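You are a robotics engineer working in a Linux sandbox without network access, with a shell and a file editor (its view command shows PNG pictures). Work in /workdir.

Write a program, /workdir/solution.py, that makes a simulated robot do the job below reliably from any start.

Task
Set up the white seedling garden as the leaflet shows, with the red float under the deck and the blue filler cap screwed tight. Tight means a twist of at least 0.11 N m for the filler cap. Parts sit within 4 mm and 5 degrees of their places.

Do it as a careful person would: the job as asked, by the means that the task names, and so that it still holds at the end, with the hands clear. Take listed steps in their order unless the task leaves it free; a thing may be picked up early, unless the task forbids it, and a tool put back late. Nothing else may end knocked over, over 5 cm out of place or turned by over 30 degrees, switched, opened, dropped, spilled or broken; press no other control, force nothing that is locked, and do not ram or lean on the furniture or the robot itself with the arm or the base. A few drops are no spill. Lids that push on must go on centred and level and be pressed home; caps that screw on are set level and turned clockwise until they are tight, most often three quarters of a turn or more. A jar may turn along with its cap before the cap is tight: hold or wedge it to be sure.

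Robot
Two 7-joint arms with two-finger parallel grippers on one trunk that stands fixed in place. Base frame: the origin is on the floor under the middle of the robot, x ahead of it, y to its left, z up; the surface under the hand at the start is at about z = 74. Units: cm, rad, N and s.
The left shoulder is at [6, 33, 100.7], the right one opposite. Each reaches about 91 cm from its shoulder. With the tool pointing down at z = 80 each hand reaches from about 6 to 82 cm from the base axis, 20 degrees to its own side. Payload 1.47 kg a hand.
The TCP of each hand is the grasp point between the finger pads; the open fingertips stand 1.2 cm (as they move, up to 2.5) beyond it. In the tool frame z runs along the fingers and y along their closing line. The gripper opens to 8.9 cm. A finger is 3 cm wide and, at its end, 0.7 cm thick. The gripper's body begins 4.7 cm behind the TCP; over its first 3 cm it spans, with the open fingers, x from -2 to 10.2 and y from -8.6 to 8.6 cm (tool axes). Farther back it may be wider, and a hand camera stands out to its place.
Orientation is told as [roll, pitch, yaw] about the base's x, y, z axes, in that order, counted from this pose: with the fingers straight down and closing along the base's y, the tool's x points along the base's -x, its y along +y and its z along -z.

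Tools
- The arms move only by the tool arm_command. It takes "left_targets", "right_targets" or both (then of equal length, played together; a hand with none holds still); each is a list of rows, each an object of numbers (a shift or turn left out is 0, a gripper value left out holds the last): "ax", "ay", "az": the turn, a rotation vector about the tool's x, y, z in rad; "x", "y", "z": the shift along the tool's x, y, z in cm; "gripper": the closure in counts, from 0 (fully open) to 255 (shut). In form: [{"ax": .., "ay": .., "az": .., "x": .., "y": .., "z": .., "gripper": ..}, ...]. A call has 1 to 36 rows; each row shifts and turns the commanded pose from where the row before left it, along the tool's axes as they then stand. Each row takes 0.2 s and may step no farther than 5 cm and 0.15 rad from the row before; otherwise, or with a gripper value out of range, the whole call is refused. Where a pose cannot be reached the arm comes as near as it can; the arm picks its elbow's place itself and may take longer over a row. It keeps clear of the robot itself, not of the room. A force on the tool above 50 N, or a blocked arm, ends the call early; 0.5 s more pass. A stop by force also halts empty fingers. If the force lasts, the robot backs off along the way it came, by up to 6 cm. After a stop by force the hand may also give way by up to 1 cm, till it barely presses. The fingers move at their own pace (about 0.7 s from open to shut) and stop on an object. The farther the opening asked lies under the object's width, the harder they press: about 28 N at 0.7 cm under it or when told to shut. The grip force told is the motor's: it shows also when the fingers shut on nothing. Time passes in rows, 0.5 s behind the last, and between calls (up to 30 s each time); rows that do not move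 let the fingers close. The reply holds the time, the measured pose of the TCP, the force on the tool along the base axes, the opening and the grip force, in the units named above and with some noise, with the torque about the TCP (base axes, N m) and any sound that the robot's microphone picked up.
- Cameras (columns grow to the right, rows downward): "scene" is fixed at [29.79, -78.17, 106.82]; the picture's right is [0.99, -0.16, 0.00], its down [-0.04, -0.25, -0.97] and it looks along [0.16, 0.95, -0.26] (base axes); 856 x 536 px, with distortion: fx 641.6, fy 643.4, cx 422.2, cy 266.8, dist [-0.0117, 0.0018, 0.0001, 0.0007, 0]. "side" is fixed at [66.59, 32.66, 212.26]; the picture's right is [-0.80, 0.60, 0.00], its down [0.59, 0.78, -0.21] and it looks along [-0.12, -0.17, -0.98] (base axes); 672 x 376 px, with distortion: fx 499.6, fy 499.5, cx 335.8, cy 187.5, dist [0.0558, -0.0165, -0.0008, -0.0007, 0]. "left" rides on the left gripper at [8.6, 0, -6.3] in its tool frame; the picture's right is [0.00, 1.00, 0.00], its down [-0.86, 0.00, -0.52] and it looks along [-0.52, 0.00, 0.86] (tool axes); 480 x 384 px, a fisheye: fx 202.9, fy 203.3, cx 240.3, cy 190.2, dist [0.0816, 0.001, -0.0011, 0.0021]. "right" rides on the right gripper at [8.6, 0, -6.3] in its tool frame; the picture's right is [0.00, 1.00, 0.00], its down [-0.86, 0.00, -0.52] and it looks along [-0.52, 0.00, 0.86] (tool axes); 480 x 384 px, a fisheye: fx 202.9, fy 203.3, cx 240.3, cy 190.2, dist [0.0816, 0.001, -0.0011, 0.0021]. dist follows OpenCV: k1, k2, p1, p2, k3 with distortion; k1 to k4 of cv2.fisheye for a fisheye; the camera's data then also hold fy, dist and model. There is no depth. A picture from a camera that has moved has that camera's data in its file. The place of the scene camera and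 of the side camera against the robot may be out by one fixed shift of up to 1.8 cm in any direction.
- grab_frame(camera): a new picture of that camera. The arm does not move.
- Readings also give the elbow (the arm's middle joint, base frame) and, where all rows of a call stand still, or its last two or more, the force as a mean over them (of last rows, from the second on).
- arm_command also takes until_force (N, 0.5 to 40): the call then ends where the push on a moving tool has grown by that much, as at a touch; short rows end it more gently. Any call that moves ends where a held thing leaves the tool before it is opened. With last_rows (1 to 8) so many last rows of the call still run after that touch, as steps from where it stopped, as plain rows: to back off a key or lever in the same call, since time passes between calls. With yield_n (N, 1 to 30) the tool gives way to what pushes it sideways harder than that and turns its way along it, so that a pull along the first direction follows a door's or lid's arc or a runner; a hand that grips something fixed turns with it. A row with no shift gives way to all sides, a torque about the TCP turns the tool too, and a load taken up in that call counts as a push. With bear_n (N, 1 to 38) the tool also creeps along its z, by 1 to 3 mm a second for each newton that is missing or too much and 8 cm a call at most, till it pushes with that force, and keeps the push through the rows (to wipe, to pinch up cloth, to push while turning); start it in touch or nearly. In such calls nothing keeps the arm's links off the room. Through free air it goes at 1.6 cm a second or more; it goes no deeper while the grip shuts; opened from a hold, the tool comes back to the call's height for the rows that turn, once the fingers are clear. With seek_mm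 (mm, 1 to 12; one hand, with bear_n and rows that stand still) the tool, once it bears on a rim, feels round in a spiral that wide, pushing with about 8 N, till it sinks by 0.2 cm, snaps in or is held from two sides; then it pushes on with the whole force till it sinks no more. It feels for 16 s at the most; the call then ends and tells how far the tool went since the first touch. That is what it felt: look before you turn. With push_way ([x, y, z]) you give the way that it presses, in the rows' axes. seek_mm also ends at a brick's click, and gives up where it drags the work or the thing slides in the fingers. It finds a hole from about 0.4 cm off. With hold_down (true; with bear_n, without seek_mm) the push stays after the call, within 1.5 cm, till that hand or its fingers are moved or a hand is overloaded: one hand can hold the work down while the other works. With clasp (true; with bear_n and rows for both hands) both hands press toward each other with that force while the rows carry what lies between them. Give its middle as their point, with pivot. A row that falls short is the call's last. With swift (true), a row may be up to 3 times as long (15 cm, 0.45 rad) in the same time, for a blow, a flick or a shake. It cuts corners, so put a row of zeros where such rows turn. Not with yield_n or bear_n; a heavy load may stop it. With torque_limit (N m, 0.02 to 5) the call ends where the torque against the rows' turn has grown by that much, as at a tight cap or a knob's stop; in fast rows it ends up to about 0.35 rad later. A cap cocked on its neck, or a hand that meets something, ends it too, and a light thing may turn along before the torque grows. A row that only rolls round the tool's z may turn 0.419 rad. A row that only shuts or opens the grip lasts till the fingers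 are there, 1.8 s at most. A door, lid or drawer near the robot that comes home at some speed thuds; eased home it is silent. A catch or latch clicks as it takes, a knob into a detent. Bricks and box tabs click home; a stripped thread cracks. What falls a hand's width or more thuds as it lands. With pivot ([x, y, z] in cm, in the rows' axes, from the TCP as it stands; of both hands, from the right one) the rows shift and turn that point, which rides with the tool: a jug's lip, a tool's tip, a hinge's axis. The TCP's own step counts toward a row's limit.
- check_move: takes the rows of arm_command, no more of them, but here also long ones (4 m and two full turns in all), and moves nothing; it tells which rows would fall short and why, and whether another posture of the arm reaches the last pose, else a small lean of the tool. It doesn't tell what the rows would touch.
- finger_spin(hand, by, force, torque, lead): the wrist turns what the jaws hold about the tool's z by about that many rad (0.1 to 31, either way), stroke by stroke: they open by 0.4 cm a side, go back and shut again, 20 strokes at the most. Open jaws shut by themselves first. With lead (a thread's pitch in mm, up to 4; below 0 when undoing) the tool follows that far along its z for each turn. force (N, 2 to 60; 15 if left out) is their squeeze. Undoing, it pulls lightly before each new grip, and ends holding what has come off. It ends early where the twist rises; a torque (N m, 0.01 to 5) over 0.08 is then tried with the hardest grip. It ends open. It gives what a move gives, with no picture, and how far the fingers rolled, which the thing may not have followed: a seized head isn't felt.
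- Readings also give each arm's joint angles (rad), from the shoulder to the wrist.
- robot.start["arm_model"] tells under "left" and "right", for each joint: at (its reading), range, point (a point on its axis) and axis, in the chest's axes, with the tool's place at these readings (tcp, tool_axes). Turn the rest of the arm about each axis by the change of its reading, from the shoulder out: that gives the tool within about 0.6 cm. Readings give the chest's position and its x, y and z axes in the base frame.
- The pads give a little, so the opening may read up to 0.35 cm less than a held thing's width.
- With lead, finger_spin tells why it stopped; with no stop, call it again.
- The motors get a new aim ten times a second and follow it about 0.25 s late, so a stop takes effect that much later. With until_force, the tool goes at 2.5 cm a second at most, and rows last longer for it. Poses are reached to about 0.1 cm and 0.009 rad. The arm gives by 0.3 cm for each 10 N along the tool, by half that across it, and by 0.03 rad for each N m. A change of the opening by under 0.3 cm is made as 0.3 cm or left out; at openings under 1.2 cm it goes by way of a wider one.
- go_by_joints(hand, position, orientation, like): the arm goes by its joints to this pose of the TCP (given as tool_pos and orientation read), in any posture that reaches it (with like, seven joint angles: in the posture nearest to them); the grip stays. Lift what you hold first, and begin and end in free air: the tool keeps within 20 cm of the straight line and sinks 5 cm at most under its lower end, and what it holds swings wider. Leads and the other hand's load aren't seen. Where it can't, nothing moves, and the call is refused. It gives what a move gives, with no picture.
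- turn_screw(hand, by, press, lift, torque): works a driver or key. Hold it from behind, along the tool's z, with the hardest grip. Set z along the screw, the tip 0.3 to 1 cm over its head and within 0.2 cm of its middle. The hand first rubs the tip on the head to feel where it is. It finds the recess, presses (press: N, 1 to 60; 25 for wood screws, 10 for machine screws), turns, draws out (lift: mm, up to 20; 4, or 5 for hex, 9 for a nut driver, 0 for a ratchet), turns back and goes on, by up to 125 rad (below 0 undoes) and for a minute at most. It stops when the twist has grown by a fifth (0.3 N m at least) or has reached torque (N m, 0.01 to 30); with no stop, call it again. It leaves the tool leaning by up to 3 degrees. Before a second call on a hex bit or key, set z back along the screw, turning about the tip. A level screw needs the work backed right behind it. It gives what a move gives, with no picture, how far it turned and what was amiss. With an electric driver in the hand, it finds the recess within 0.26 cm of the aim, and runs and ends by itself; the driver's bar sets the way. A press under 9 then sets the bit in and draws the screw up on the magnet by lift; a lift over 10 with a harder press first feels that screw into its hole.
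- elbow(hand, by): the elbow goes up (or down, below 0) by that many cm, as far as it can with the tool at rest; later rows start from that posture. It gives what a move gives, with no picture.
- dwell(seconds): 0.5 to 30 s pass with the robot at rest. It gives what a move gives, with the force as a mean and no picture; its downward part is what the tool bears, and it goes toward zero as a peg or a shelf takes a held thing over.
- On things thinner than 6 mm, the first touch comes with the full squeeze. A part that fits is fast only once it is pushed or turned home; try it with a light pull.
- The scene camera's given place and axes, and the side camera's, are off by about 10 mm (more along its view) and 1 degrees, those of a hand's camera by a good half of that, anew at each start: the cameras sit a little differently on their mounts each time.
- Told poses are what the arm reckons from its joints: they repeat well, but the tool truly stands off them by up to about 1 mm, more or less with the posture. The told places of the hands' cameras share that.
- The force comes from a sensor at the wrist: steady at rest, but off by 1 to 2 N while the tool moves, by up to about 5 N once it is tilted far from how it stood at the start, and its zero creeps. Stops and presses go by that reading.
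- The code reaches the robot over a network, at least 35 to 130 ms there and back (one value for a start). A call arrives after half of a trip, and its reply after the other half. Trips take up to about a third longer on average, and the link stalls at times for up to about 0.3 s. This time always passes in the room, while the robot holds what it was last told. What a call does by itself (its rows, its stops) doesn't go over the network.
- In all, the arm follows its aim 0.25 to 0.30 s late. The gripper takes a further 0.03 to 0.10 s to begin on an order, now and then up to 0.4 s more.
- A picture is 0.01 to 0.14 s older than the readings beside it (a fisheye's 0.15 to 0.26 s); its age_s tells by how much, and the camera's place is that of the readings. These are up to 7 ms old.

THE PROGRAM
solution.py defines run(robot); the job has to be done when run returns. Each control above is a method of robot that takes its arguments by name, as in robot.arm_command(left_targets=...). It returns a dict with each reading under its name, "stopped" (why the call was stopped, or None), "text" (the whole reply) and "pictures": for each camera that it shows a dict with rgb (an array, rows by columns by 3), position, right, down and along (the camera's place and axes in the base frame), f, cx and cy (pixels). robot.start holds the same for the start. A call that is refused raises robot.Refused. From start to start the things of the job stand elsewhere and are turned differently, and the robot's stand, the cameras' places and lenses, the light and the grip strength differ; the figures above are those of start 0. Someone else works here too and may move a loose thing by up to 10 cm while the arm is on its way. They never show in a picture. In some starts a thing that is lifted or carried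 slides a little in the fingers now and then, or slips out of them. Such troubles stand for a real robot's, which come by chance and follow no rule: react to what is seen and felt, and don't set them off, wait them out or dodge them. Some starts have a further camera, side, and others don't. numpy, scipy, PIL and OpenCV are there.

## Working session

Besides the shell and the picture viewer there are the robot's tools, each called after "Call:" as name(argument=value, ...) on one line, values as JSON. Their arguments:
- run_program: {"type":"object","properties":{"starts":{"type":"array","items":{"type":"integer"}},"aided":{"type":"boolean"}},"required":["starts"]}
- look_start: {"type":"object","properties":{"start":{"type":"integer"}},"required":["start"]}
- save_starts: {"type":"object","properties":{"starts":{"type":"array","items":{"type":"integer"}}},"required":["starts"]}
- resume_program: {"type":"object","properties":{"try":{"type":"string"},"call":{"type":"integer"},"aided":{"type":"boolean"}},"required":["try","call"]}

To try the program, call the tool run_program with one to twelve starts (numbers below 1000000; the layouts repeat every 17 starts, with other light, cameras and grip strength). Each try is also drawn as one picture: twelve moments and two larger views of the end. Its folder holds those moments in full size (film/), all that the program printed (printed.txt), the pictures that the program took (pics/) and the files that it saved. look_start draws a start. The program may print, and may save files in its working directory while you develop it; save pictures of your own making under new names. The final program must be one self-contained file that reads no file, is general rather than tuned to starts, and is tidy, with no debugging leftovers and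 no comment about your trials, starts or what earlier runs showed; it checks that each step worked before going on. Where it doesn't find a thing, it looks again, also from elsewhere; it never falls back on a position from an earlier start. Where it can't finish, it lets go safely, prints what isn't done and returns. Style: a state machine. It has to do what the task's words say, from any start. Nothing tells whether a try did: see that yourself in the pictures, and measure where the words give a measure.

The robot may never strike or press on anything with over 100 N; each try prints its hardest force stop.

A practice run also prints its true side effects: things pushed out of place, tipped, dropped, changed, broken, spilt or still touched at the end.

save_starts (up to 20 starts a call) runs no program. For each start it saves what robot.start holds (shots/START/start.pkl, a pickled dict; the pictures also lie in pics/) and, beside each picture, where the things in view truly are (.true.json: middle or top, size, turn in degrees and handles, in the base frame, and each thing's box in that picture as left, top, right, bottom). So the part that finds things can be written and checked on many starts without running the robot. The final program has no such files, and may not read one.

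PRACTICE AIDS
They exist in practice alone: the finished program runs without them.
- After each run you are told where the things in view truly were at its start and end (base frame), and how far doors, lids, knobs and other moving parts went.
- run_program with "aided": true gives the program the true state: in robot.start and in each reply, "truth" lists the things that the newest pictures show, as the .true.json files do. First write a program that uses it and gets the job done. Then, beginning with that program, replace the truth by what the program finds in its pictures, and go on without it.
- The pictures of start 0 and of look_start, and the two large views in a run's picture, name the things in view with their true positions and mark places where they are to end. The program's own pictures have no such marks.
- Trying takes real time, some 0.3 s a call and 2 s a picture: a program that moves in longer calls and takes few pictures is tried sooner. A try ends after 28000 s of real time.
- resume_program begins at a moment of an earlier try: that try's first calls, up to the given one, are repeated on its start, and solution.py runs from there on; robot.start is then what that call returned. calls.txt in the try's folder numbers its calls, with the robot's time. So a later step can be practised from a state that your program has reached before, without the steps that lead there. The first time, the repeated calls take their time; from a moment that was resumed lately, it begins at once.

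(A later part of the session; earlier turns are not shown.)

View /workdir/v/a.png

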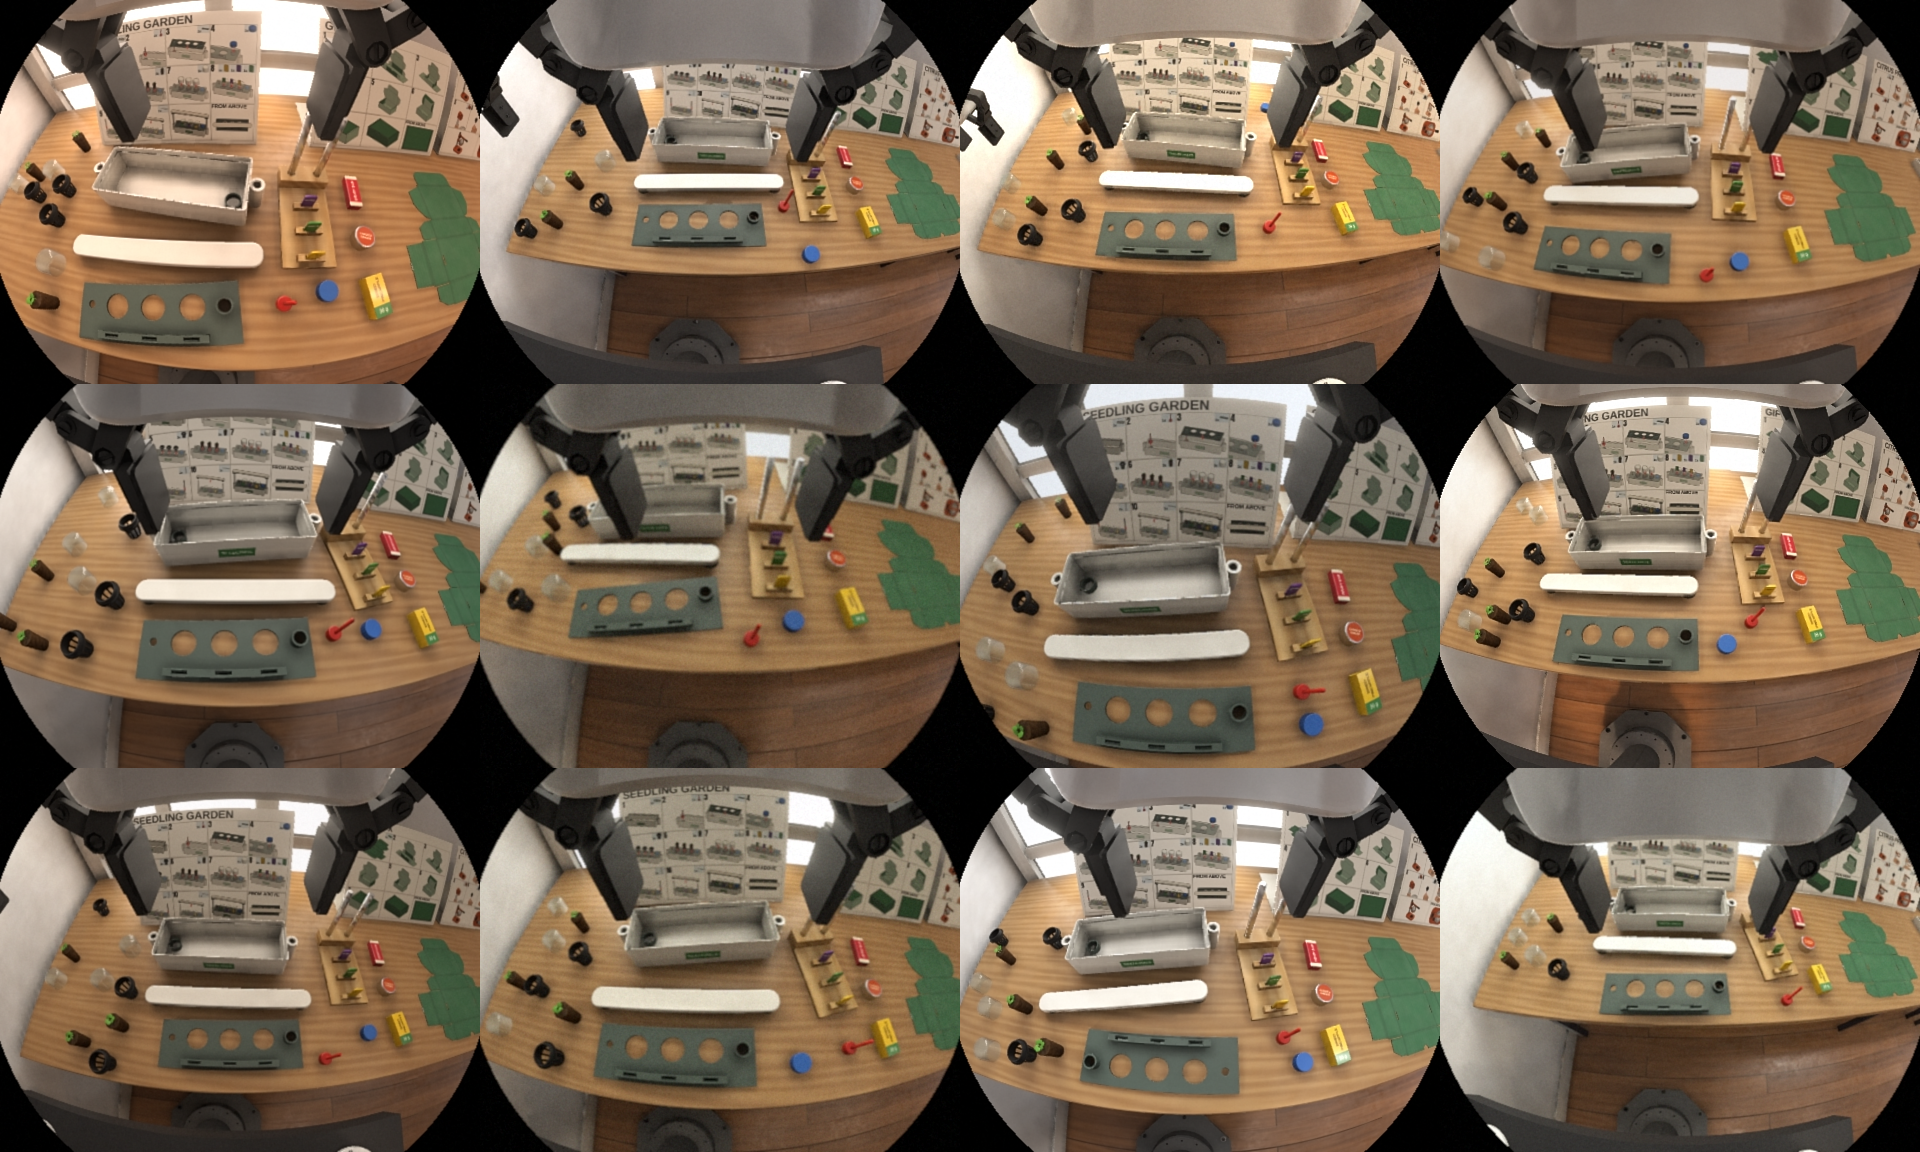

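```bash
cd /workdir && ls && cat src/a_head.py src/b_shape.py
```

```text
base0.py
c1.py
lib.py
m1.py
m2.py
m3.py
mont.py
p004.pkl
pics
runs
shots
solution.py
src
start0
v
vis0.py
"""Assemble the seedling garden as its leaflet shows.

A state machine takes the leaflet's steps in order: float, deck, filler cap, net cups, plugs,
domes, markers, posts, lamp bar. Parts are found and measured by fitting their shapes to the
hand cameras' pictures, and each step is checked before the next begins. Units: cm, rad, N.
"""
import time

import cv2
import numpy as np
from scipy import ndimage
from scipy.spatial.transform import Rotation

TABLE = 74.0
UP = np.array([0.0, 0.0, 1.0])
TOOL_DOWN = np.diag([-1.0, 1.0, -1.0])
HANDS = ("left", "right")


class Setback(Exception):
    """A step went wrong in a way that another attempt may mend."""


# ---------------------------------------------------------------- poses (4 x 4 matrices)

def turn(vector):
    """The rotation matrix of a rotation vector."""
    return cv2.Rodrigues(np.asarray(vector, float))[0]


def turn_of(matrix):
    """The rotation vector of a rotation matrix or pose."""
    return Rotation.from_matrix(matrix[:3, :3]).as_rotvec()


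def pose(position=(0, 0, 0), rotation=None):
    out = np.eye(4)
    out[:3, 3] = position
    if rotation is not None:
        out[:3, :3] = rotation
    return out


def upright(x, y, z, yaw=0.0):
    return pose((x, y, z), turn((0, 0, yaw)))


def nudge(six):
    """The pose of three shifts and a rotation vector."""
    return pose(six[:3], turn(six[3:]))


def inverse(frame):
    return pose(-frame[:3, :3].T @ frame[:3, 3], frame[:3, :3].T)


def carry(frame, points):
    return np.asarray(points, float) @ frame[:3, :3].T + frame[:3, 3]


def raised(frame, height):
    return pose((0, 0, height)) @ frame


def yaw_of(frame):
    return float(np.arctan2(frame[1, 0], frame[0, 0]))


def lean_of(frame):
    return float(np.arccos(np.clip(frame[2, 2], -1, 1)))


def wrap(angle, period=2 * np.pi):
    return (angle + period / 2) % period - period / 2


def norm(vectors):
    return np.linalg.norm(vectors, axis=-1)


def unit(vectors):
    return vectors / (norm(vectors)[..., None] + 1e-12)


# ---------------------------------------------------------------- shapes as sampled edges

def circle(radius, x=0.0, y=0.0, count=40):
    angle = np.arange(count) * 2 * np.pi / count
    return np.c_[x + radius * np.cos(angle), y + radius * np.sin(angle)]


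def oblong(length, width, x=0.0, y=0.0, corner=0.0):
    """A rectangle's outline, anticlockwise, with rounded corners."""
    points = []
    for k, (sx, sy) in enumerate(((1, 1), (-1, 1), (-1, -1), (1, -1))):
        steps = np.linspace(0.02, 0.98, 3 + int(4 * corner)) if corner else np.array([0.5])
        angle = (k + steps) * np.pi / 2
        points.append(np.c_[x + sx * (length / 2 - corner) + corner * np.cos(angle),
                            y + sy * (width / 2 - corner) + corner * np.sin(angle)])
    return np.vstack(points)


class Edges:
    """Points on a shape's edges, each with its tangent and the normals of its two faces.

    An edge counts where it is on the shape's outline; a painted one wherever its first face
    shows. key names the colour that is expected on the inner side of the edge.
    """

    def __init__(self, key, starts, ends, first, second, painted=False, spacing=0.4):
        counts = np.maximum(1, np.round(norm(ends - starts) / spacing).astype(int))
        index = np.repeat(np.arange(len(starts)), counts)
        share = np.concatenate([(np.arange(n) + 0.5) / n for n in counts])[:, None]
        self.key, self.painted = key, painted
        self.points = starts[index] + share * (ends - starts)[index]
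        self.tangents = unit(ends - starts)[index]
        self.first, self.second = first[index], second[index]

    def seen_from(self, eye):
        """The visible points, their tangents and the ways that lead out of the key colour."""
        one = np.sum(self.first * (eye - self.points), axis=1) > 0
        two = np.sum(self.second * (eye - self.points), axis=1) > 0
        keep = one if self.painted else one != two
        outward = self.second if self.painted else self.first + self.second
        return self.points[keep], self.tangents[keep], outward[keep]


def loft(key, rings, hole=False, spacing=0.4):
    """The edges of a solid, or of a hole, through outlines at rising heights."""
    grid = np.array([np.c_[outline, np.full(len(outline), z)] for outline, z in rings])
    ahead = np.roll(grid, -1, axis=1)
    sides = unit(np.cross(ahead[:-1] - grid[:-1], grid[1:] - grid[:-1])) * (-1 if hole else 1)
    lid = np.broadcast_to(UP, grid[:1].shape)
    faces = np.concatenate([-lid, sides, lid])
    groups = [(grid, ahead, faces[:-1], faces[1:])]
    if not hole:
        groups.append((grid[:-1], grid[1:], np.roll(sides, 1, axis=1), sides))
    columns = [np.vstack([group[k].reshape(-1, 3) for group in groups]) for k in range(4)]
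    return Edges(key, *columns, spacing=spacing)


def prism(key, outline, low, high, **options):
    return loft(key, [(outline, low), (outline, high)], **options)


def lathe(key, profile, x=0.0, y=0.0, **options):
    return loft(key, [(circle(radius, x, y), z) for radius, z in profile], **options)


def painted(key, outline, z, spacing=0.25):
    """A level outline, seen from above, that has the key colour inside."""
    starts = np.c_[outline, np.full(len(outline), z)]
    ends = np.roll(starts, -1, axis=0)
    return Edges(key, starts, ends, np.broadcast_to(UP, starts.shape),
                 unit(np.cross(ends - starts, UP)), painted=True, spacing=spacing)
```

```bash
cd /workdir && cat base0.py vis0.py lib.py mont.py m3.py c1.py
```

```text
import numpy as np, cv2, pickle
from scipy.spatial.transform import Rotation as Rot
R0=np.diag([-1.,1.,-1.])
def ori2R(o): return Rot.from_euler('xyz',o).as_matrix()@R0
def rows_to(p,R,q,Q,step=4.0,turn=0.13):
    q=np.array(q,float); rv=Rot.from_matrix(R.T@Q).as_rotvec()
    n=int(max(1,np.ceil(np.linalg.norm(q-p)/step),np.ceil(np.linalg.norm(rv)/turn)))
    out=[]; d=(q-p)/n; dR=Rot.from_rotvec(rv/n).as_matrix()
    for i in range(n):
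        t=R.T@d; out.append(dict(x=t[0],y=t[1],z=t[2],ax=rv[0]/n,ay=rv[1]/n,az=rv[2]/n)); R=R@dR
    return [{k:float(v) for k,v in r.items()} for r in out]
class Bot:
    def __init__(s,robot): s.r=robot; s.last=robot.start
    def pose(s,h): return np.array(s.last[h+'_tool_pos'],float),ori2R(s.last[h+'_orientation'])
    def cmd(s,h,rows,**k):
        for i in range(0,len(rows),36):
            s.last=s.r.arm_command(**{h+'_targets':rows[i:i+36]},**k)
            if s.last['stopped']: print('STOP',s.last['stopped']); break
        return s.last
    def go(s,h,q,o,**k):
        p,R=s.pose(h); r=s.cmd(h,rows_to(p,R,q,ori2R(o)),**k)
        print(h,np.round(q,2),np.round(o,2),'->',r[h+'_tool_pos'],r[h+'_orientation'],r[h+'_joint angles'],r[h+'_elbow'],list(r['pictures']),r['time_s']); return r
    def pic(s,c): return s.r.grab_frame(camera=c)
def R2ori(R): return Rot.from_matrix(R@R0).as_euler('xyz')
def rotm(a,t):
    K=np.array([[0,-a[2],a[1]],[a[2],0,-a[0]],[-a[1],a[0],0]]); return np.eye(3)+np.sin(t)*K+(1-np.cos(t))*K@K
class Kin:
    def __init__(s,start,h):
        m=start['arm_model'][h]; o=np.array(start['chest position'],float)
        s.q0=np.array(m['at']); s.lim=np.array(m['range']); s.pt=np.array(m['point'])+o; s.ax=np.array(m['axis']); s.ax/=np.linalg.norm(s.ax,axis=1)[:,None]
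        s.tcp=np.array(m['tcp'])+o; s.Rt=np.array(m['tool_axes']).T; s.side=1 if h=='left' else -1
    def fk(s,q):
        R=np.eye(3); t=np.zeros(3); P=[];A=[];Rs=[]
        for i in range(7):
            P.append(R@s.pt[i]+t); A.append(R@s.ax[i]); r=rotm(s.ax[i],q[i]-s.q0[i]); t=t+R@(s.pt[i]-r@s.pt[i]); R=R@r; Rs.append((R,t))
        return R@s.tcp+t,R@s.Rt,np.array(P),np.array(A),Rs
    def ik(s,p,R,q,it=60):
        q=np.array(q,float)
        for _ in range(it):
            p1,R1,P,A,_=s.fk(q); e=np.r_[(p-p1)/30,Rot.from_matrix(R@R1.T).as_rotvec()]
            if np.linalg.norm(e)<1e-4: return q
            J=np.r_[np.cross(A,p1-P).T/30,A.T]; d=J.T@np.linalg.solve(J@J.T+1e-4*np.eye(6),e)
            q=np.clip(q+d*min(1,0.3/np.abs(d).max()),s.lim[:,0]+.1,s.lim[:,1]-.1)
        return None
CAMP=np.array([8.65,0,-6.3]); CAMZ=np.array([-0.5175,0,0.8557])
def look(target,dist,az,el,roll=0):
    """tool pose with the camera at dist from target, looking along azimuth az, el below horizontal"""
    az,el=np.radians(az),np.radians(el)
    R=rotm([0,0,1],az)@rotm([0,1,0],el-np.radians(58.8))@R0
    d=R@CAMZ; R=rotm(d,np.radians(roll))@R
    c=np.array(target,float)-dist*d
    return c-R@CAMP,R
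def jgo(b,h,p,R,pic=True,extra=()):
    import time
    k=Kin(b.r.start,h); q0=np.array(b.last[h+'_joint angles']); best=None; rng=np.random.default_rng(0)
    for i in range(14):
        seed=q0.copy() if i==0 else np.array([0.5,0.3,0,1.5,0,1.2,rng.uniform(-2.8,2.8)])+rng.normal(0,.3,7)
        q=k.ik(np.array(p,float),R,seed)
        if q is None: continue
        _,_,P,A,_=k.fk(q)
        c=np.abs(q-q0).sum()*.3+abs(q[2])+abs(q[4])*.5+(10*max(0,P[3][1]-38) if h=='left' else 0)
        if best is None or c<best[0]: best=(c,q)
    if best is None: print('no ik',p); return
    try:
        t0=b.last['time_s']; b.last=b.r.go_by_joints(hand=h,position=[float(x) for x in p],orientation=[float(x) for x in R2ori(R)],like=[float(x) for x in best[1]])
    except b.r.Refused as e: print('refused',e); return
    r=b.last; print(h,np.round(p,1),np.round(np.array(r[h+'_tool_pos'])-p,2),'dq',np.round(np.array(r[h+'_joint angles'])-best[1],2),r['stopped'],round(r['time_s']-t0,1))
    if pic:
        b.last=b.r.dwell(seconds=0.5)
        for c in (h,)+tuple(extra): snap(b,c)
LOG=[]
def snap(b,c):
    p=b.pic(c)['pictures'][c]; LOG.append((c,{k:v for k,v in b.last.items() if k not in('pictures','text','arm_model')},p)); pickle.dump(LOG,open('log.pkl','wb'))
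exec(open('src/a_head.py').read()); exec(open('src/b_shape.py').read())
import pickle
_oi=Edges.__init__; _CN={}
def _ni(self,key,starts,ends,first,second,painted=False,spacing=0.4):
    k=(key,len(starts),painted,_CN.get('i',0)); _CN['i']=_CN.get('i',0)+1
    counts=_CN.setdefault(k,np.maximum(1,np.round(norm(ends-starts)/spacing).astype(int)))
    index=np.repeat(np.arange(len(starts)),counts); share=np.concatenate([(np.arange(n)+0.5)/n for n in counts])[:,None]
    self.key,self.painted=key,painted; self.points=starts[index]+share*(ends-starts)[index]; self.tangents=unit(ends-starts)[index]; self.first,self.second=first[index],second[index]
Edges.__init__=_ni
from scipy.optimize import least_squares
def ori2R(o): return Rotation.from_euler('xyz',o).as_matrix()@TOOL_DOWN
def K(name,c):
    r,g,b=np.moveaxis(np.log(np.maximum(c,0)+6),-1,0); l=(r+g+b)/3
    return {'deck':lambda:2*(g-r)-0.6*l,'dark':lambda:-l,'white':lambda:(b-r)+0.3*l,'light':lambda:l,'red':lambda:2*r-g-b-np.maximum(g-b,0),'blue':lambda:b-r,'clear':lambda:2*(b-r),'grey':lambda:2*(b-r),
      'green':lambda:2*g-r-b+(g-r),'purple':lambda:2*(b-g),'yellow':lambda:2*(g-b)+(g-r)}[name]()
class View:
    def __init__(s,hand,rd,p):
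        s.hand=hand; M=np.array([p['right'],p['down'],p['along']],float).T; u,_,vt=np.linalg.svd(M)
        s.told=pose(p['position'],u@vt); s.p=p; s.rgb=p['rgb']; s.img=cv2.GaussianBlur(p['rgb'].astype(np.float32),(0,0),0.6); s.fix=np.eye(4)
        if hand in HANDS: s.tool=pose(rd[hand+'_tool_pos'],ori2R(rd[hand+'_orientation'])); s.w=rd[hand+'_gripper_width']
        s.rd=rd; s.f=np.array([p['f'],p['fy']]); s.c=np.array([p['cx'],p['cy']]); s.d=np.array(p['dist']); s.fish=p['model']=='fisheye'
    @property
    def cam(s): return s.told@s.fix
    def proj(s,P,cam=None):
        cam=s.cam if cam is None else cam
        q=(P-cam[:3,3])@cam[:3,:3]; d=s.d
        if s.fish:
            r=np.hypot(q[...,0],q[...,1])+1e-9; t=np.arctan2(r,q[...,2]); t2=t*t
            return s.c+s.f*q[...,:2]*(t*(1+t2*(d[0]+t2*(d[1]+t2*(d[2]+t2*d[3]))))/r)[...,None]
        x=q[...,0]/q[...,2]; y=q[...,1]/q[...,2]; r2=x*x+y*y; k=1+r2*(d[0]+r2*d[1])
        return s.c+s.f*np.stack([x*k+2*d[2]*x*y+d[3]*(r2+2*x*x),y*k+d[2]*(r2+2*y*y)+2*d[3]*x*y],-1)
    def libcam(s):
        import lib
        c=s.cam; return lib.Cam({**s.p,'position':c[:3,3],'right':c[:3,0],'down':c[:3,1],'along':c[:3,2]})
    def valid(s,uv):
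        if not s.fish: return (uv>8).all(1)&(uv<np.array(s.rgb.shape[1::-1])-8).all(1)
        ok=(norm(uv-s.c)<228)&(uv[:,1]>8)&(uv[:,1]<325)
        if getattr(s,'nofing',True): ok&=~((uv[:,1]>228)&(abs(abs(uv[:,0]-240)-85-(uv[:,1]-228)*.55)<22+(uv[:,1]-228)*.45))
        return ok
def search(v,P,T,O,key,reach,thr=0.15):
    uv=v.proj(P); t=unit(v.proj(P+.01*T)-uv); n=np.c_[t[:,1],-t[:,0]]
    n*=np.sign(np.sum(n*(v.proj(P+.01*O)-uv),1))[:,None]
    s=np.arange(-reach-2.5,reach+2.6,.5)
    pr=0
    for a in (-1,0,1):
        xy=(uv[:,None]+s[None,:,None]*n[:,None]+a*t[:,None]).astype(np.float32)
        pr=pr+cv2.remap(v.img,xy[...,0],xy[...,1],cv2.INTER_CUBIC)/3
    g=norm(pr[:,2:]-pr[:,:-2]); k=K(key,pr); step=k[:,1:-9]-k[:,9:-1]; g=g[:,3:-3]
    pk=(g[:,1:-1]>=g[:,:-2])&(g[:,1:-1]>g[:,2:])&(step>thr)&(g[:,1:-1]>2.5)
    so=s[5:-5]; sc=pk*np.minimum(step,1.0)*np.sqrt(g[:,1:-1])*np.exp(-.5*(so/reach)**2)
    j=sc.argmax(1); i=np.arange(len(j)); a,b,c=g[i,j],g[i,j+1],g[i,j+2]
    off=so[j]+.25*(a-c)/np.minimum(a-2*b+c,-1e-6)
    return uv+off[:,None]*n,n,(sc[i,j]>0)&v.valid(uv)
def measure(items,par,free,reaches=(8,5,3,2,2),prior={},verbose=True):
    """items(par)-> list of (view, campose, objpose, [Edges]); geometry may depend on par (same sample counts)"""
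    par=dict(par); _CN.clear(); it0=items
    def items(p): _CN['i']=0; return it0(p)
    for reach in reaches:
        C=[]
        for a,(v,cam,T,E) in enumerate(items(par)):
            v.fix=inverse(v.told)@cam; eye=carry(inverse(T),cam[:3,3])
            for b,e in enumerate(E):
                one=np.sum(e.first*(eye-e.points),1)>0; two=np.sum(e.second*(eye-e.points),1)>0
                keep=np.flatnonzero(one if e.painted else one!=two)
                if not len(keep): continue
                O=e.second if e.painted else e.first+e.second
                tg,n,ok=search(v,carry(T,e.points[keep]),e.tangents[keep]@T[:3,:3].T,O[keep]@T[:3,:3].T,e.key,reach)
                C.append((a,b,keep[ok],tg[ok],n[ok],len(e.points)))
        def res(x,split=False):
            it=items({**par,**dict(zip(free,x))}); out=[]
            for a,b,k,tg,n,N in C:
                v,cam,T,E=it[a]; pts=E[b].points
                if len(pts)!=N: out.append(np.full(len(k),3.)); continue
                out.append(np.sum((v.proj(carry(T,pts[k]),cam)-tg)*n,1))
            if split: return out
            return np.concatenate(out+[[(x[free.index(k)]-m)/s*.3 for k,(m,s) in prior.items() if k in free]])
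        x0=np.array([par[k] for k in free],float); r=least_squares(res,x0,loss='cauchy',f_scale=max(.4,reach/5),x_scale='jac',max_nfev=12,bounds=(x0-1,x0+1))
        par.update(zip(free,r.x))
    if verbose:
        o=res(r.x,True); it=items(par)
        print(' '.join(f'{k}={par[k]:.3f}' for k in free))
        print('per view mad:',[round(float(np.median(abs(np.concatenate([x for x,c in zip(o,C) if c[0]==a]+[[0]])))),2) for a in range(len(it))],'n',len(r.fun))
    for v,cam,T,E in items(par): v.fix=inverse(v.told)@cam
    return par
def overlay(v,T,E,P,half,size=450,gain=1.5):
    import lib
    im,vc=lib.zoom(v.libcam(),P,half,size,gain); im=im.copy()
    for e in E:
        p,_,_=e.seen_from(carry(inverse(T),v.cam[:3,3]))
        for u in vc.proj(carry(T,p)):
            if np.all(abs(u)<5000): cv2.circle(im,(int(round(u[0]*16)),int(round(u[1]*16))),14,(255,0,255),-1,cv2.LINE_AA,4)
    return im
def loadlog(f): return [View(*l) for l in pickle.load(open(f,'rb'))]
def FIX(p,h): return nudge([p[h+str(i)] for i in range(6)])
def fixed(E_fun):
    return E_fun
import numpy as np, cv2, pickle, json, glob
from scipy.spatial.transform import Rotation as Rot
R0=np.diag([-1.,1.,-1.])
def ori2R(o): return Rot.from_euler('xyz',o).as_matrix()@R0
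def R2ori(R): return Rot.from_matrix(R@R0).as_euler('xyz')
class Cam:
    def __init__(s,p):
        s.p=np.array(p['position'],float); M=np.array([p['right'],p['down'],p['along']],float)
        u,_,vt=np.linalg.svd(M); s.R=u@vt
        s.f=p['f']; s.fy=p.get('fy',p['f']); s.cx=p['cx']; s.cy=p['cy']; s.d=np.array(p.get('dist',[0]*5),float); s.fish=p.get('model')=='fisheye'; s.rgb=p.get('rgb')
        s.K=np.array([[s.f,0,s.cx],[0,s.fy,s.cy],[0,0,1]])
    def proj(s,P):
        P=np.asarray(P,float); q=(P-s.p)@s.R.T
        if s.fish:
            r=np.hypot(q[...,0],q[...,1])+1e-12; t=np.arctan2(r,q[...,2]); t2=t*t
            k=t*(1+t2*(s.d[0]+t2*(s.d[1]+t2*(s.d[2]+t2*s.d[3]))))/r
            return np.stack([s.cx+s.f*k*q[...,0],s.cy+s.fy*k*q[...,1]],-1)
        x=q[...,0]/q[...,2]; y=q[...,1]/q[...,2]; r2=x*x+y*y; k=1+r2*(s.d[0]+r2*(s.d[1]+r2*s.d[4]))
        xd=x*k+2*s.d[2]*x*y+s.d[3]*(r2+2*x*x); yd=y*k+s.d[2]*(r2+2*y*y)+2*s.d[3]*x*y
        return np.stack([s.cx+s.f*xd,s.cy+s.fy*yd],-1)
    def ray(s,uv):
        uv=np.asarray(uv,float); sh=uv.shape[:-1]
        if s.fish:
            x=(uv[...,0]-s.cx)/s.f; y=(uv[...,1]-s.cy)/s.fy; td=np.hypot(x,y)+1e-12; t=td.copy()
            for _ in range(12):
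                t2=t*t; t=td/(1+t2*(s.d[0]+t2*(s.d[1]+t2*(s.d[2]+t2*s.d[3]))))
            q=np.stack([np.sin(t)*x/td,np.sin(t)*y/td,np.cos(t)],-1)
        else:
            n=cv2.undistortPoints(uv.reshape(-1,1,2),s.K,s.d).reshape(*sh,2); q=np.concatenate([n,np.ones(sh+(1,))],-1); q/=np.linalg.norm(q,axis=-1,keepdims=True)
        return q@s.R
    def onz(s,uv,z):
        r=s.ray(uv); t=(z-s.p[2])/r[...,2]; return s.p+r*np.asarray(t)[...,None]
def loadcam(png):
    p=json.load(open(png[:-4]+'.json')); p['rgb']=cv2.imread(png)[...,::-1].copy(); return Cam(p)
def plane_view(cam,o,u,v,w,h,res):
    a,b=np.meshgrid((np.arange(int(w*res))+.5)/res,(np.arange(int(h*res))+.5)/res)
    P=np.asarray(o)+a[...,None]*np.asarray(u)+b[...,None]*np.asarray(v)
    uv=cam.proj(P).astype(np.float32)
    return cv2.remap(cam.rgb,uv[...,0],uv[...,1],cv2.INTER_CUBIC)
def save(n,rgb): cv2.imwrite(n,np.ascontiguousarray(rgb[...,::-1]))
def tri(cams,uvs):
    A=np.zeros((3,3));b=np.zeros(3)
    for c,uv in zip(cams,uvs):
        r=c.ray(uv); M=np.eye(3)-np.outer(r,r); A+=M; b+=M@c.p
    return np.linalg.solve(A,b)
def zoom(cam,P,half,size=600,gain=1.5,up=(0,0,1)):
    """virtual pinhole view centred on P; half = half width in cm at P. returns image, virtual Cam"""
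    d=np.asarray(P,float)-cam.p; r=np.linalg.norm(d); d/=r
    up=np.array(up,float)
    if abs(d@up)>0.97: up=np.array([1.,0,0])
    x=np.cross(d,up); x/=np.linalg.norm(x); y=np.cross(d,x)
    f=size/2*r/half
    v=Cam(dict(position=cam.p,right=x,down=y,along=d,f=f,cx=size/2-.5,cy=size/2-.5))
    u,w=np.meshgrid(np.arange(size)-v.cx,np.arange(size)-v.cy)
    Q=cam.p+d+u[...,None]/f*x+w[...,None]/f*y
    uv=cam.proj(Q).astype(np.float32)
    im=cv2.remap(cam.rgb,uv[...,0],uv[...,1],cv2.INTER_CUBIC)
    im=(255*np.clip(im/255.*gain,0,1)**0.7).astype(np.uint8); v.rgb=im
    return im,v
def grid(ims,cols,out,labels=None):
    from mont import mont
    mont([np.ascontiguousarray(i[...,::-1]) for i in ims],cols,out,1.0,labels)
import sys, cv2, numpy as np
def mont(files, cols, out, scale=1.0, labels=None):
    ims=[]
    for i,f in enumerate(files):
        im=cv2.imread(f) if isinstance(f,str) else f
        if im is None: im=np.zeros_like(ims[0]) if ims else np.zeros((384,480,3),np.uint8)
        else: im=cv2.resize(im,None,fx=scale,fy=scale,interpolation=cv2.INTER_AREA if scale<1 else cv2.INTER_CUBIC)
        if labels: cv2.putText(im,str(labels[i]),(5,20),0,0.6,(0,255,255),2)
        ims.append(im)
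    h=max(i.shape[0] for i in ims); w=max(i.shape[1] for i in ims)
    rows=(len(ims)+cols-1)//cols
    M=np.zeros((rows*h,cols*w,3),np.uint8)
    for k,im in enumerate(ims):
        M[(k//cols)*h:(k//cols)*h+im.shape[0],(k%cols)*w:(k%cols)*w+im.shape[1]]=im
    cv2.imwrite(out,M)
if __name__=='__main__':
    out=sys.argv[1]; cols=int(sys.argv[2]); sc=float(sys.argv[3]); fs=sys.argv[4:]
    mont(fs,cols,out,sc,[f.split('/')[-1][:-4] for f in fs])
from vis0 import *
import lib, base0
V=loadlog('runs/005_start0/log.pkl'); st=pickle.load(open('shots/0/start.pkl','rb')); p0=pickle.load(open('p004.pkl','rb'))
def spheres(k,q):
    p,R,P,A,_=k.fk(np.array(q)); S,E0,E,W,F=P[0],P[2],P[3],P[4],P[6]
    out=A[3]*k.side; a5=-A[4]*k.side; a6=A[5]*k.side; a3=unit(E0-S); a2=A[1]*k.side
    L=[(S-a2*6.5,5.5),(S+a3*10-a2*6.5,5.5),(S+a3*19,5),(E-out*3,5),(E-out*3-a3*7,5),(E+out*7.5,5),(W-a5*27+out*7.5,4.5),(W-a5*27,4.5),(W-a5*17,4.3),(W-a5*7+a6*6,4),(W+a6*5.5,4.5),(W-a6*1.5,4.5),(p-R[:,2]*26,4.3),(p-R[:,2]*18,4.3)]
    return L
k=base0.Kin(st,'left')
for n,q in dict(A=[-0.515, 0.206, 0.124, 1.848, -0.098, 1.061, -2.929],B=[-0.326, 0.951, 0.063, 0.949, -0.047, 1.241, -2.909],C=[0.785, 0.515, -1.065, 2.11, -0.714, 0.705, -1.208],D=[0.881, -0.328, -1.248, 2.185, -0.353, 1.096, -2.833],E=[0.696, -0.724, -0.648, 2.176, -0.438, 1.606, -2.909],s18=[0.682, -0.41, -0.124, 2.098, -0.049, 1.456, -2.532]).items():
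    print(n,np.round([P[1]+r for P,r in spheres(k,q)],1))
ims=[]
for i in (0,2,3,4,5,6):
    v=V[i]; v.fix=FIX(p0,'right'); c=v.libcam(); T=pose(v.rd['left_tool_pos'],ori2R(v.rd['left_orientation']))
    if i<6:
        ax=T[:3,0] if i<3 else T[:3,1]
        im=lib.plane_view(c,carry(T,[0,0,-21])-ax*14,ax,T[:3,2],28,25,22); im=(255*np.clip(im/200,0,1)**.6).astype(np.uint8).copy()
        for x in range(-14,15,2): cv2.line(im,((x+14)*22,0),((x+14)*22,550),(255,0,0) if x==0 else (0,160,255) if x%10==0 else (150,200,150),1)
        for z in range(-20,5,2): cv2.line(im,(0,(z+21)*22),(616,(z+21)*22),(255,0,0) if z==0 else (0,160,255) if z%10==0 else (150,200,150),1)
    else:
        L=spheres(k,v.rd['left_joint angles']); im,vc=lib.zoom(c,(L[3][0]+L[-2][0])/2-[0,0,6],32,550,1.0); im=im.copy()
        for n,(P,r) in enumerate(L):
            u=vc.proj(P); cv2.circle(im,tuple(int(x) for x in u),int(r*vc.f/norm(P-vc.p)),(255,0,255),1); cv2.putText(im,str(n),tuple(int(x) for x in u),0,.4,(0,0,255))
    ims.append(im)
lib.grid(ims,3,'v/a.png')
from lib import *
import os
S={}
def truth(i):
    T={}
    for f in glob.glob(f'shots/{i}/pics/*.true.json'):
        for t in json.load(open(f))['things']: T[(t['name'],tuple(t['centre']))]=t
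    return list(T.values())
if __name__=='__main__':
  from mont import mont
  ims=[]
  for i in sorted(int(x) for x in os.listdir('shots')):
    d=pickle.load(open(f'shots/{i}/start.pkl','rb')); T=truth(i)
    tank=[t for t in T if t['name']=='garden tank'][0]['centre']
    row=[]
    for h in ('left','right'):
        c=Cam(d['pictures'][h]); o=plane_view(c,[tank[0]+5,tank[1]+50,74],[0,-1,0],[-1,0,0],95,35,2).reshape(-1,3).astype(float)
        L=np.log(o+6); w=(L[:,0]-L[:,2]>.35)&(L[:,1]>L[:,2]+.1); m=np.median(o[w],0); lm=np.log(m+6)
        row.append((m.astype(int).tolist(),round(lm[0]-lm[1],2),round(lm[1]-lm[2],2)))
    if i%2==0: print(i,row,sorted({t['foot_top_z'][0] for t in T}),list(d['pictures']))
    if i>=17 and len(ims)<12: ims.append(d['pictures']['right']['rgb'][::-1,::-1,::-1].copy())
  mont(ims,4,'v/a.png',1.0)
```

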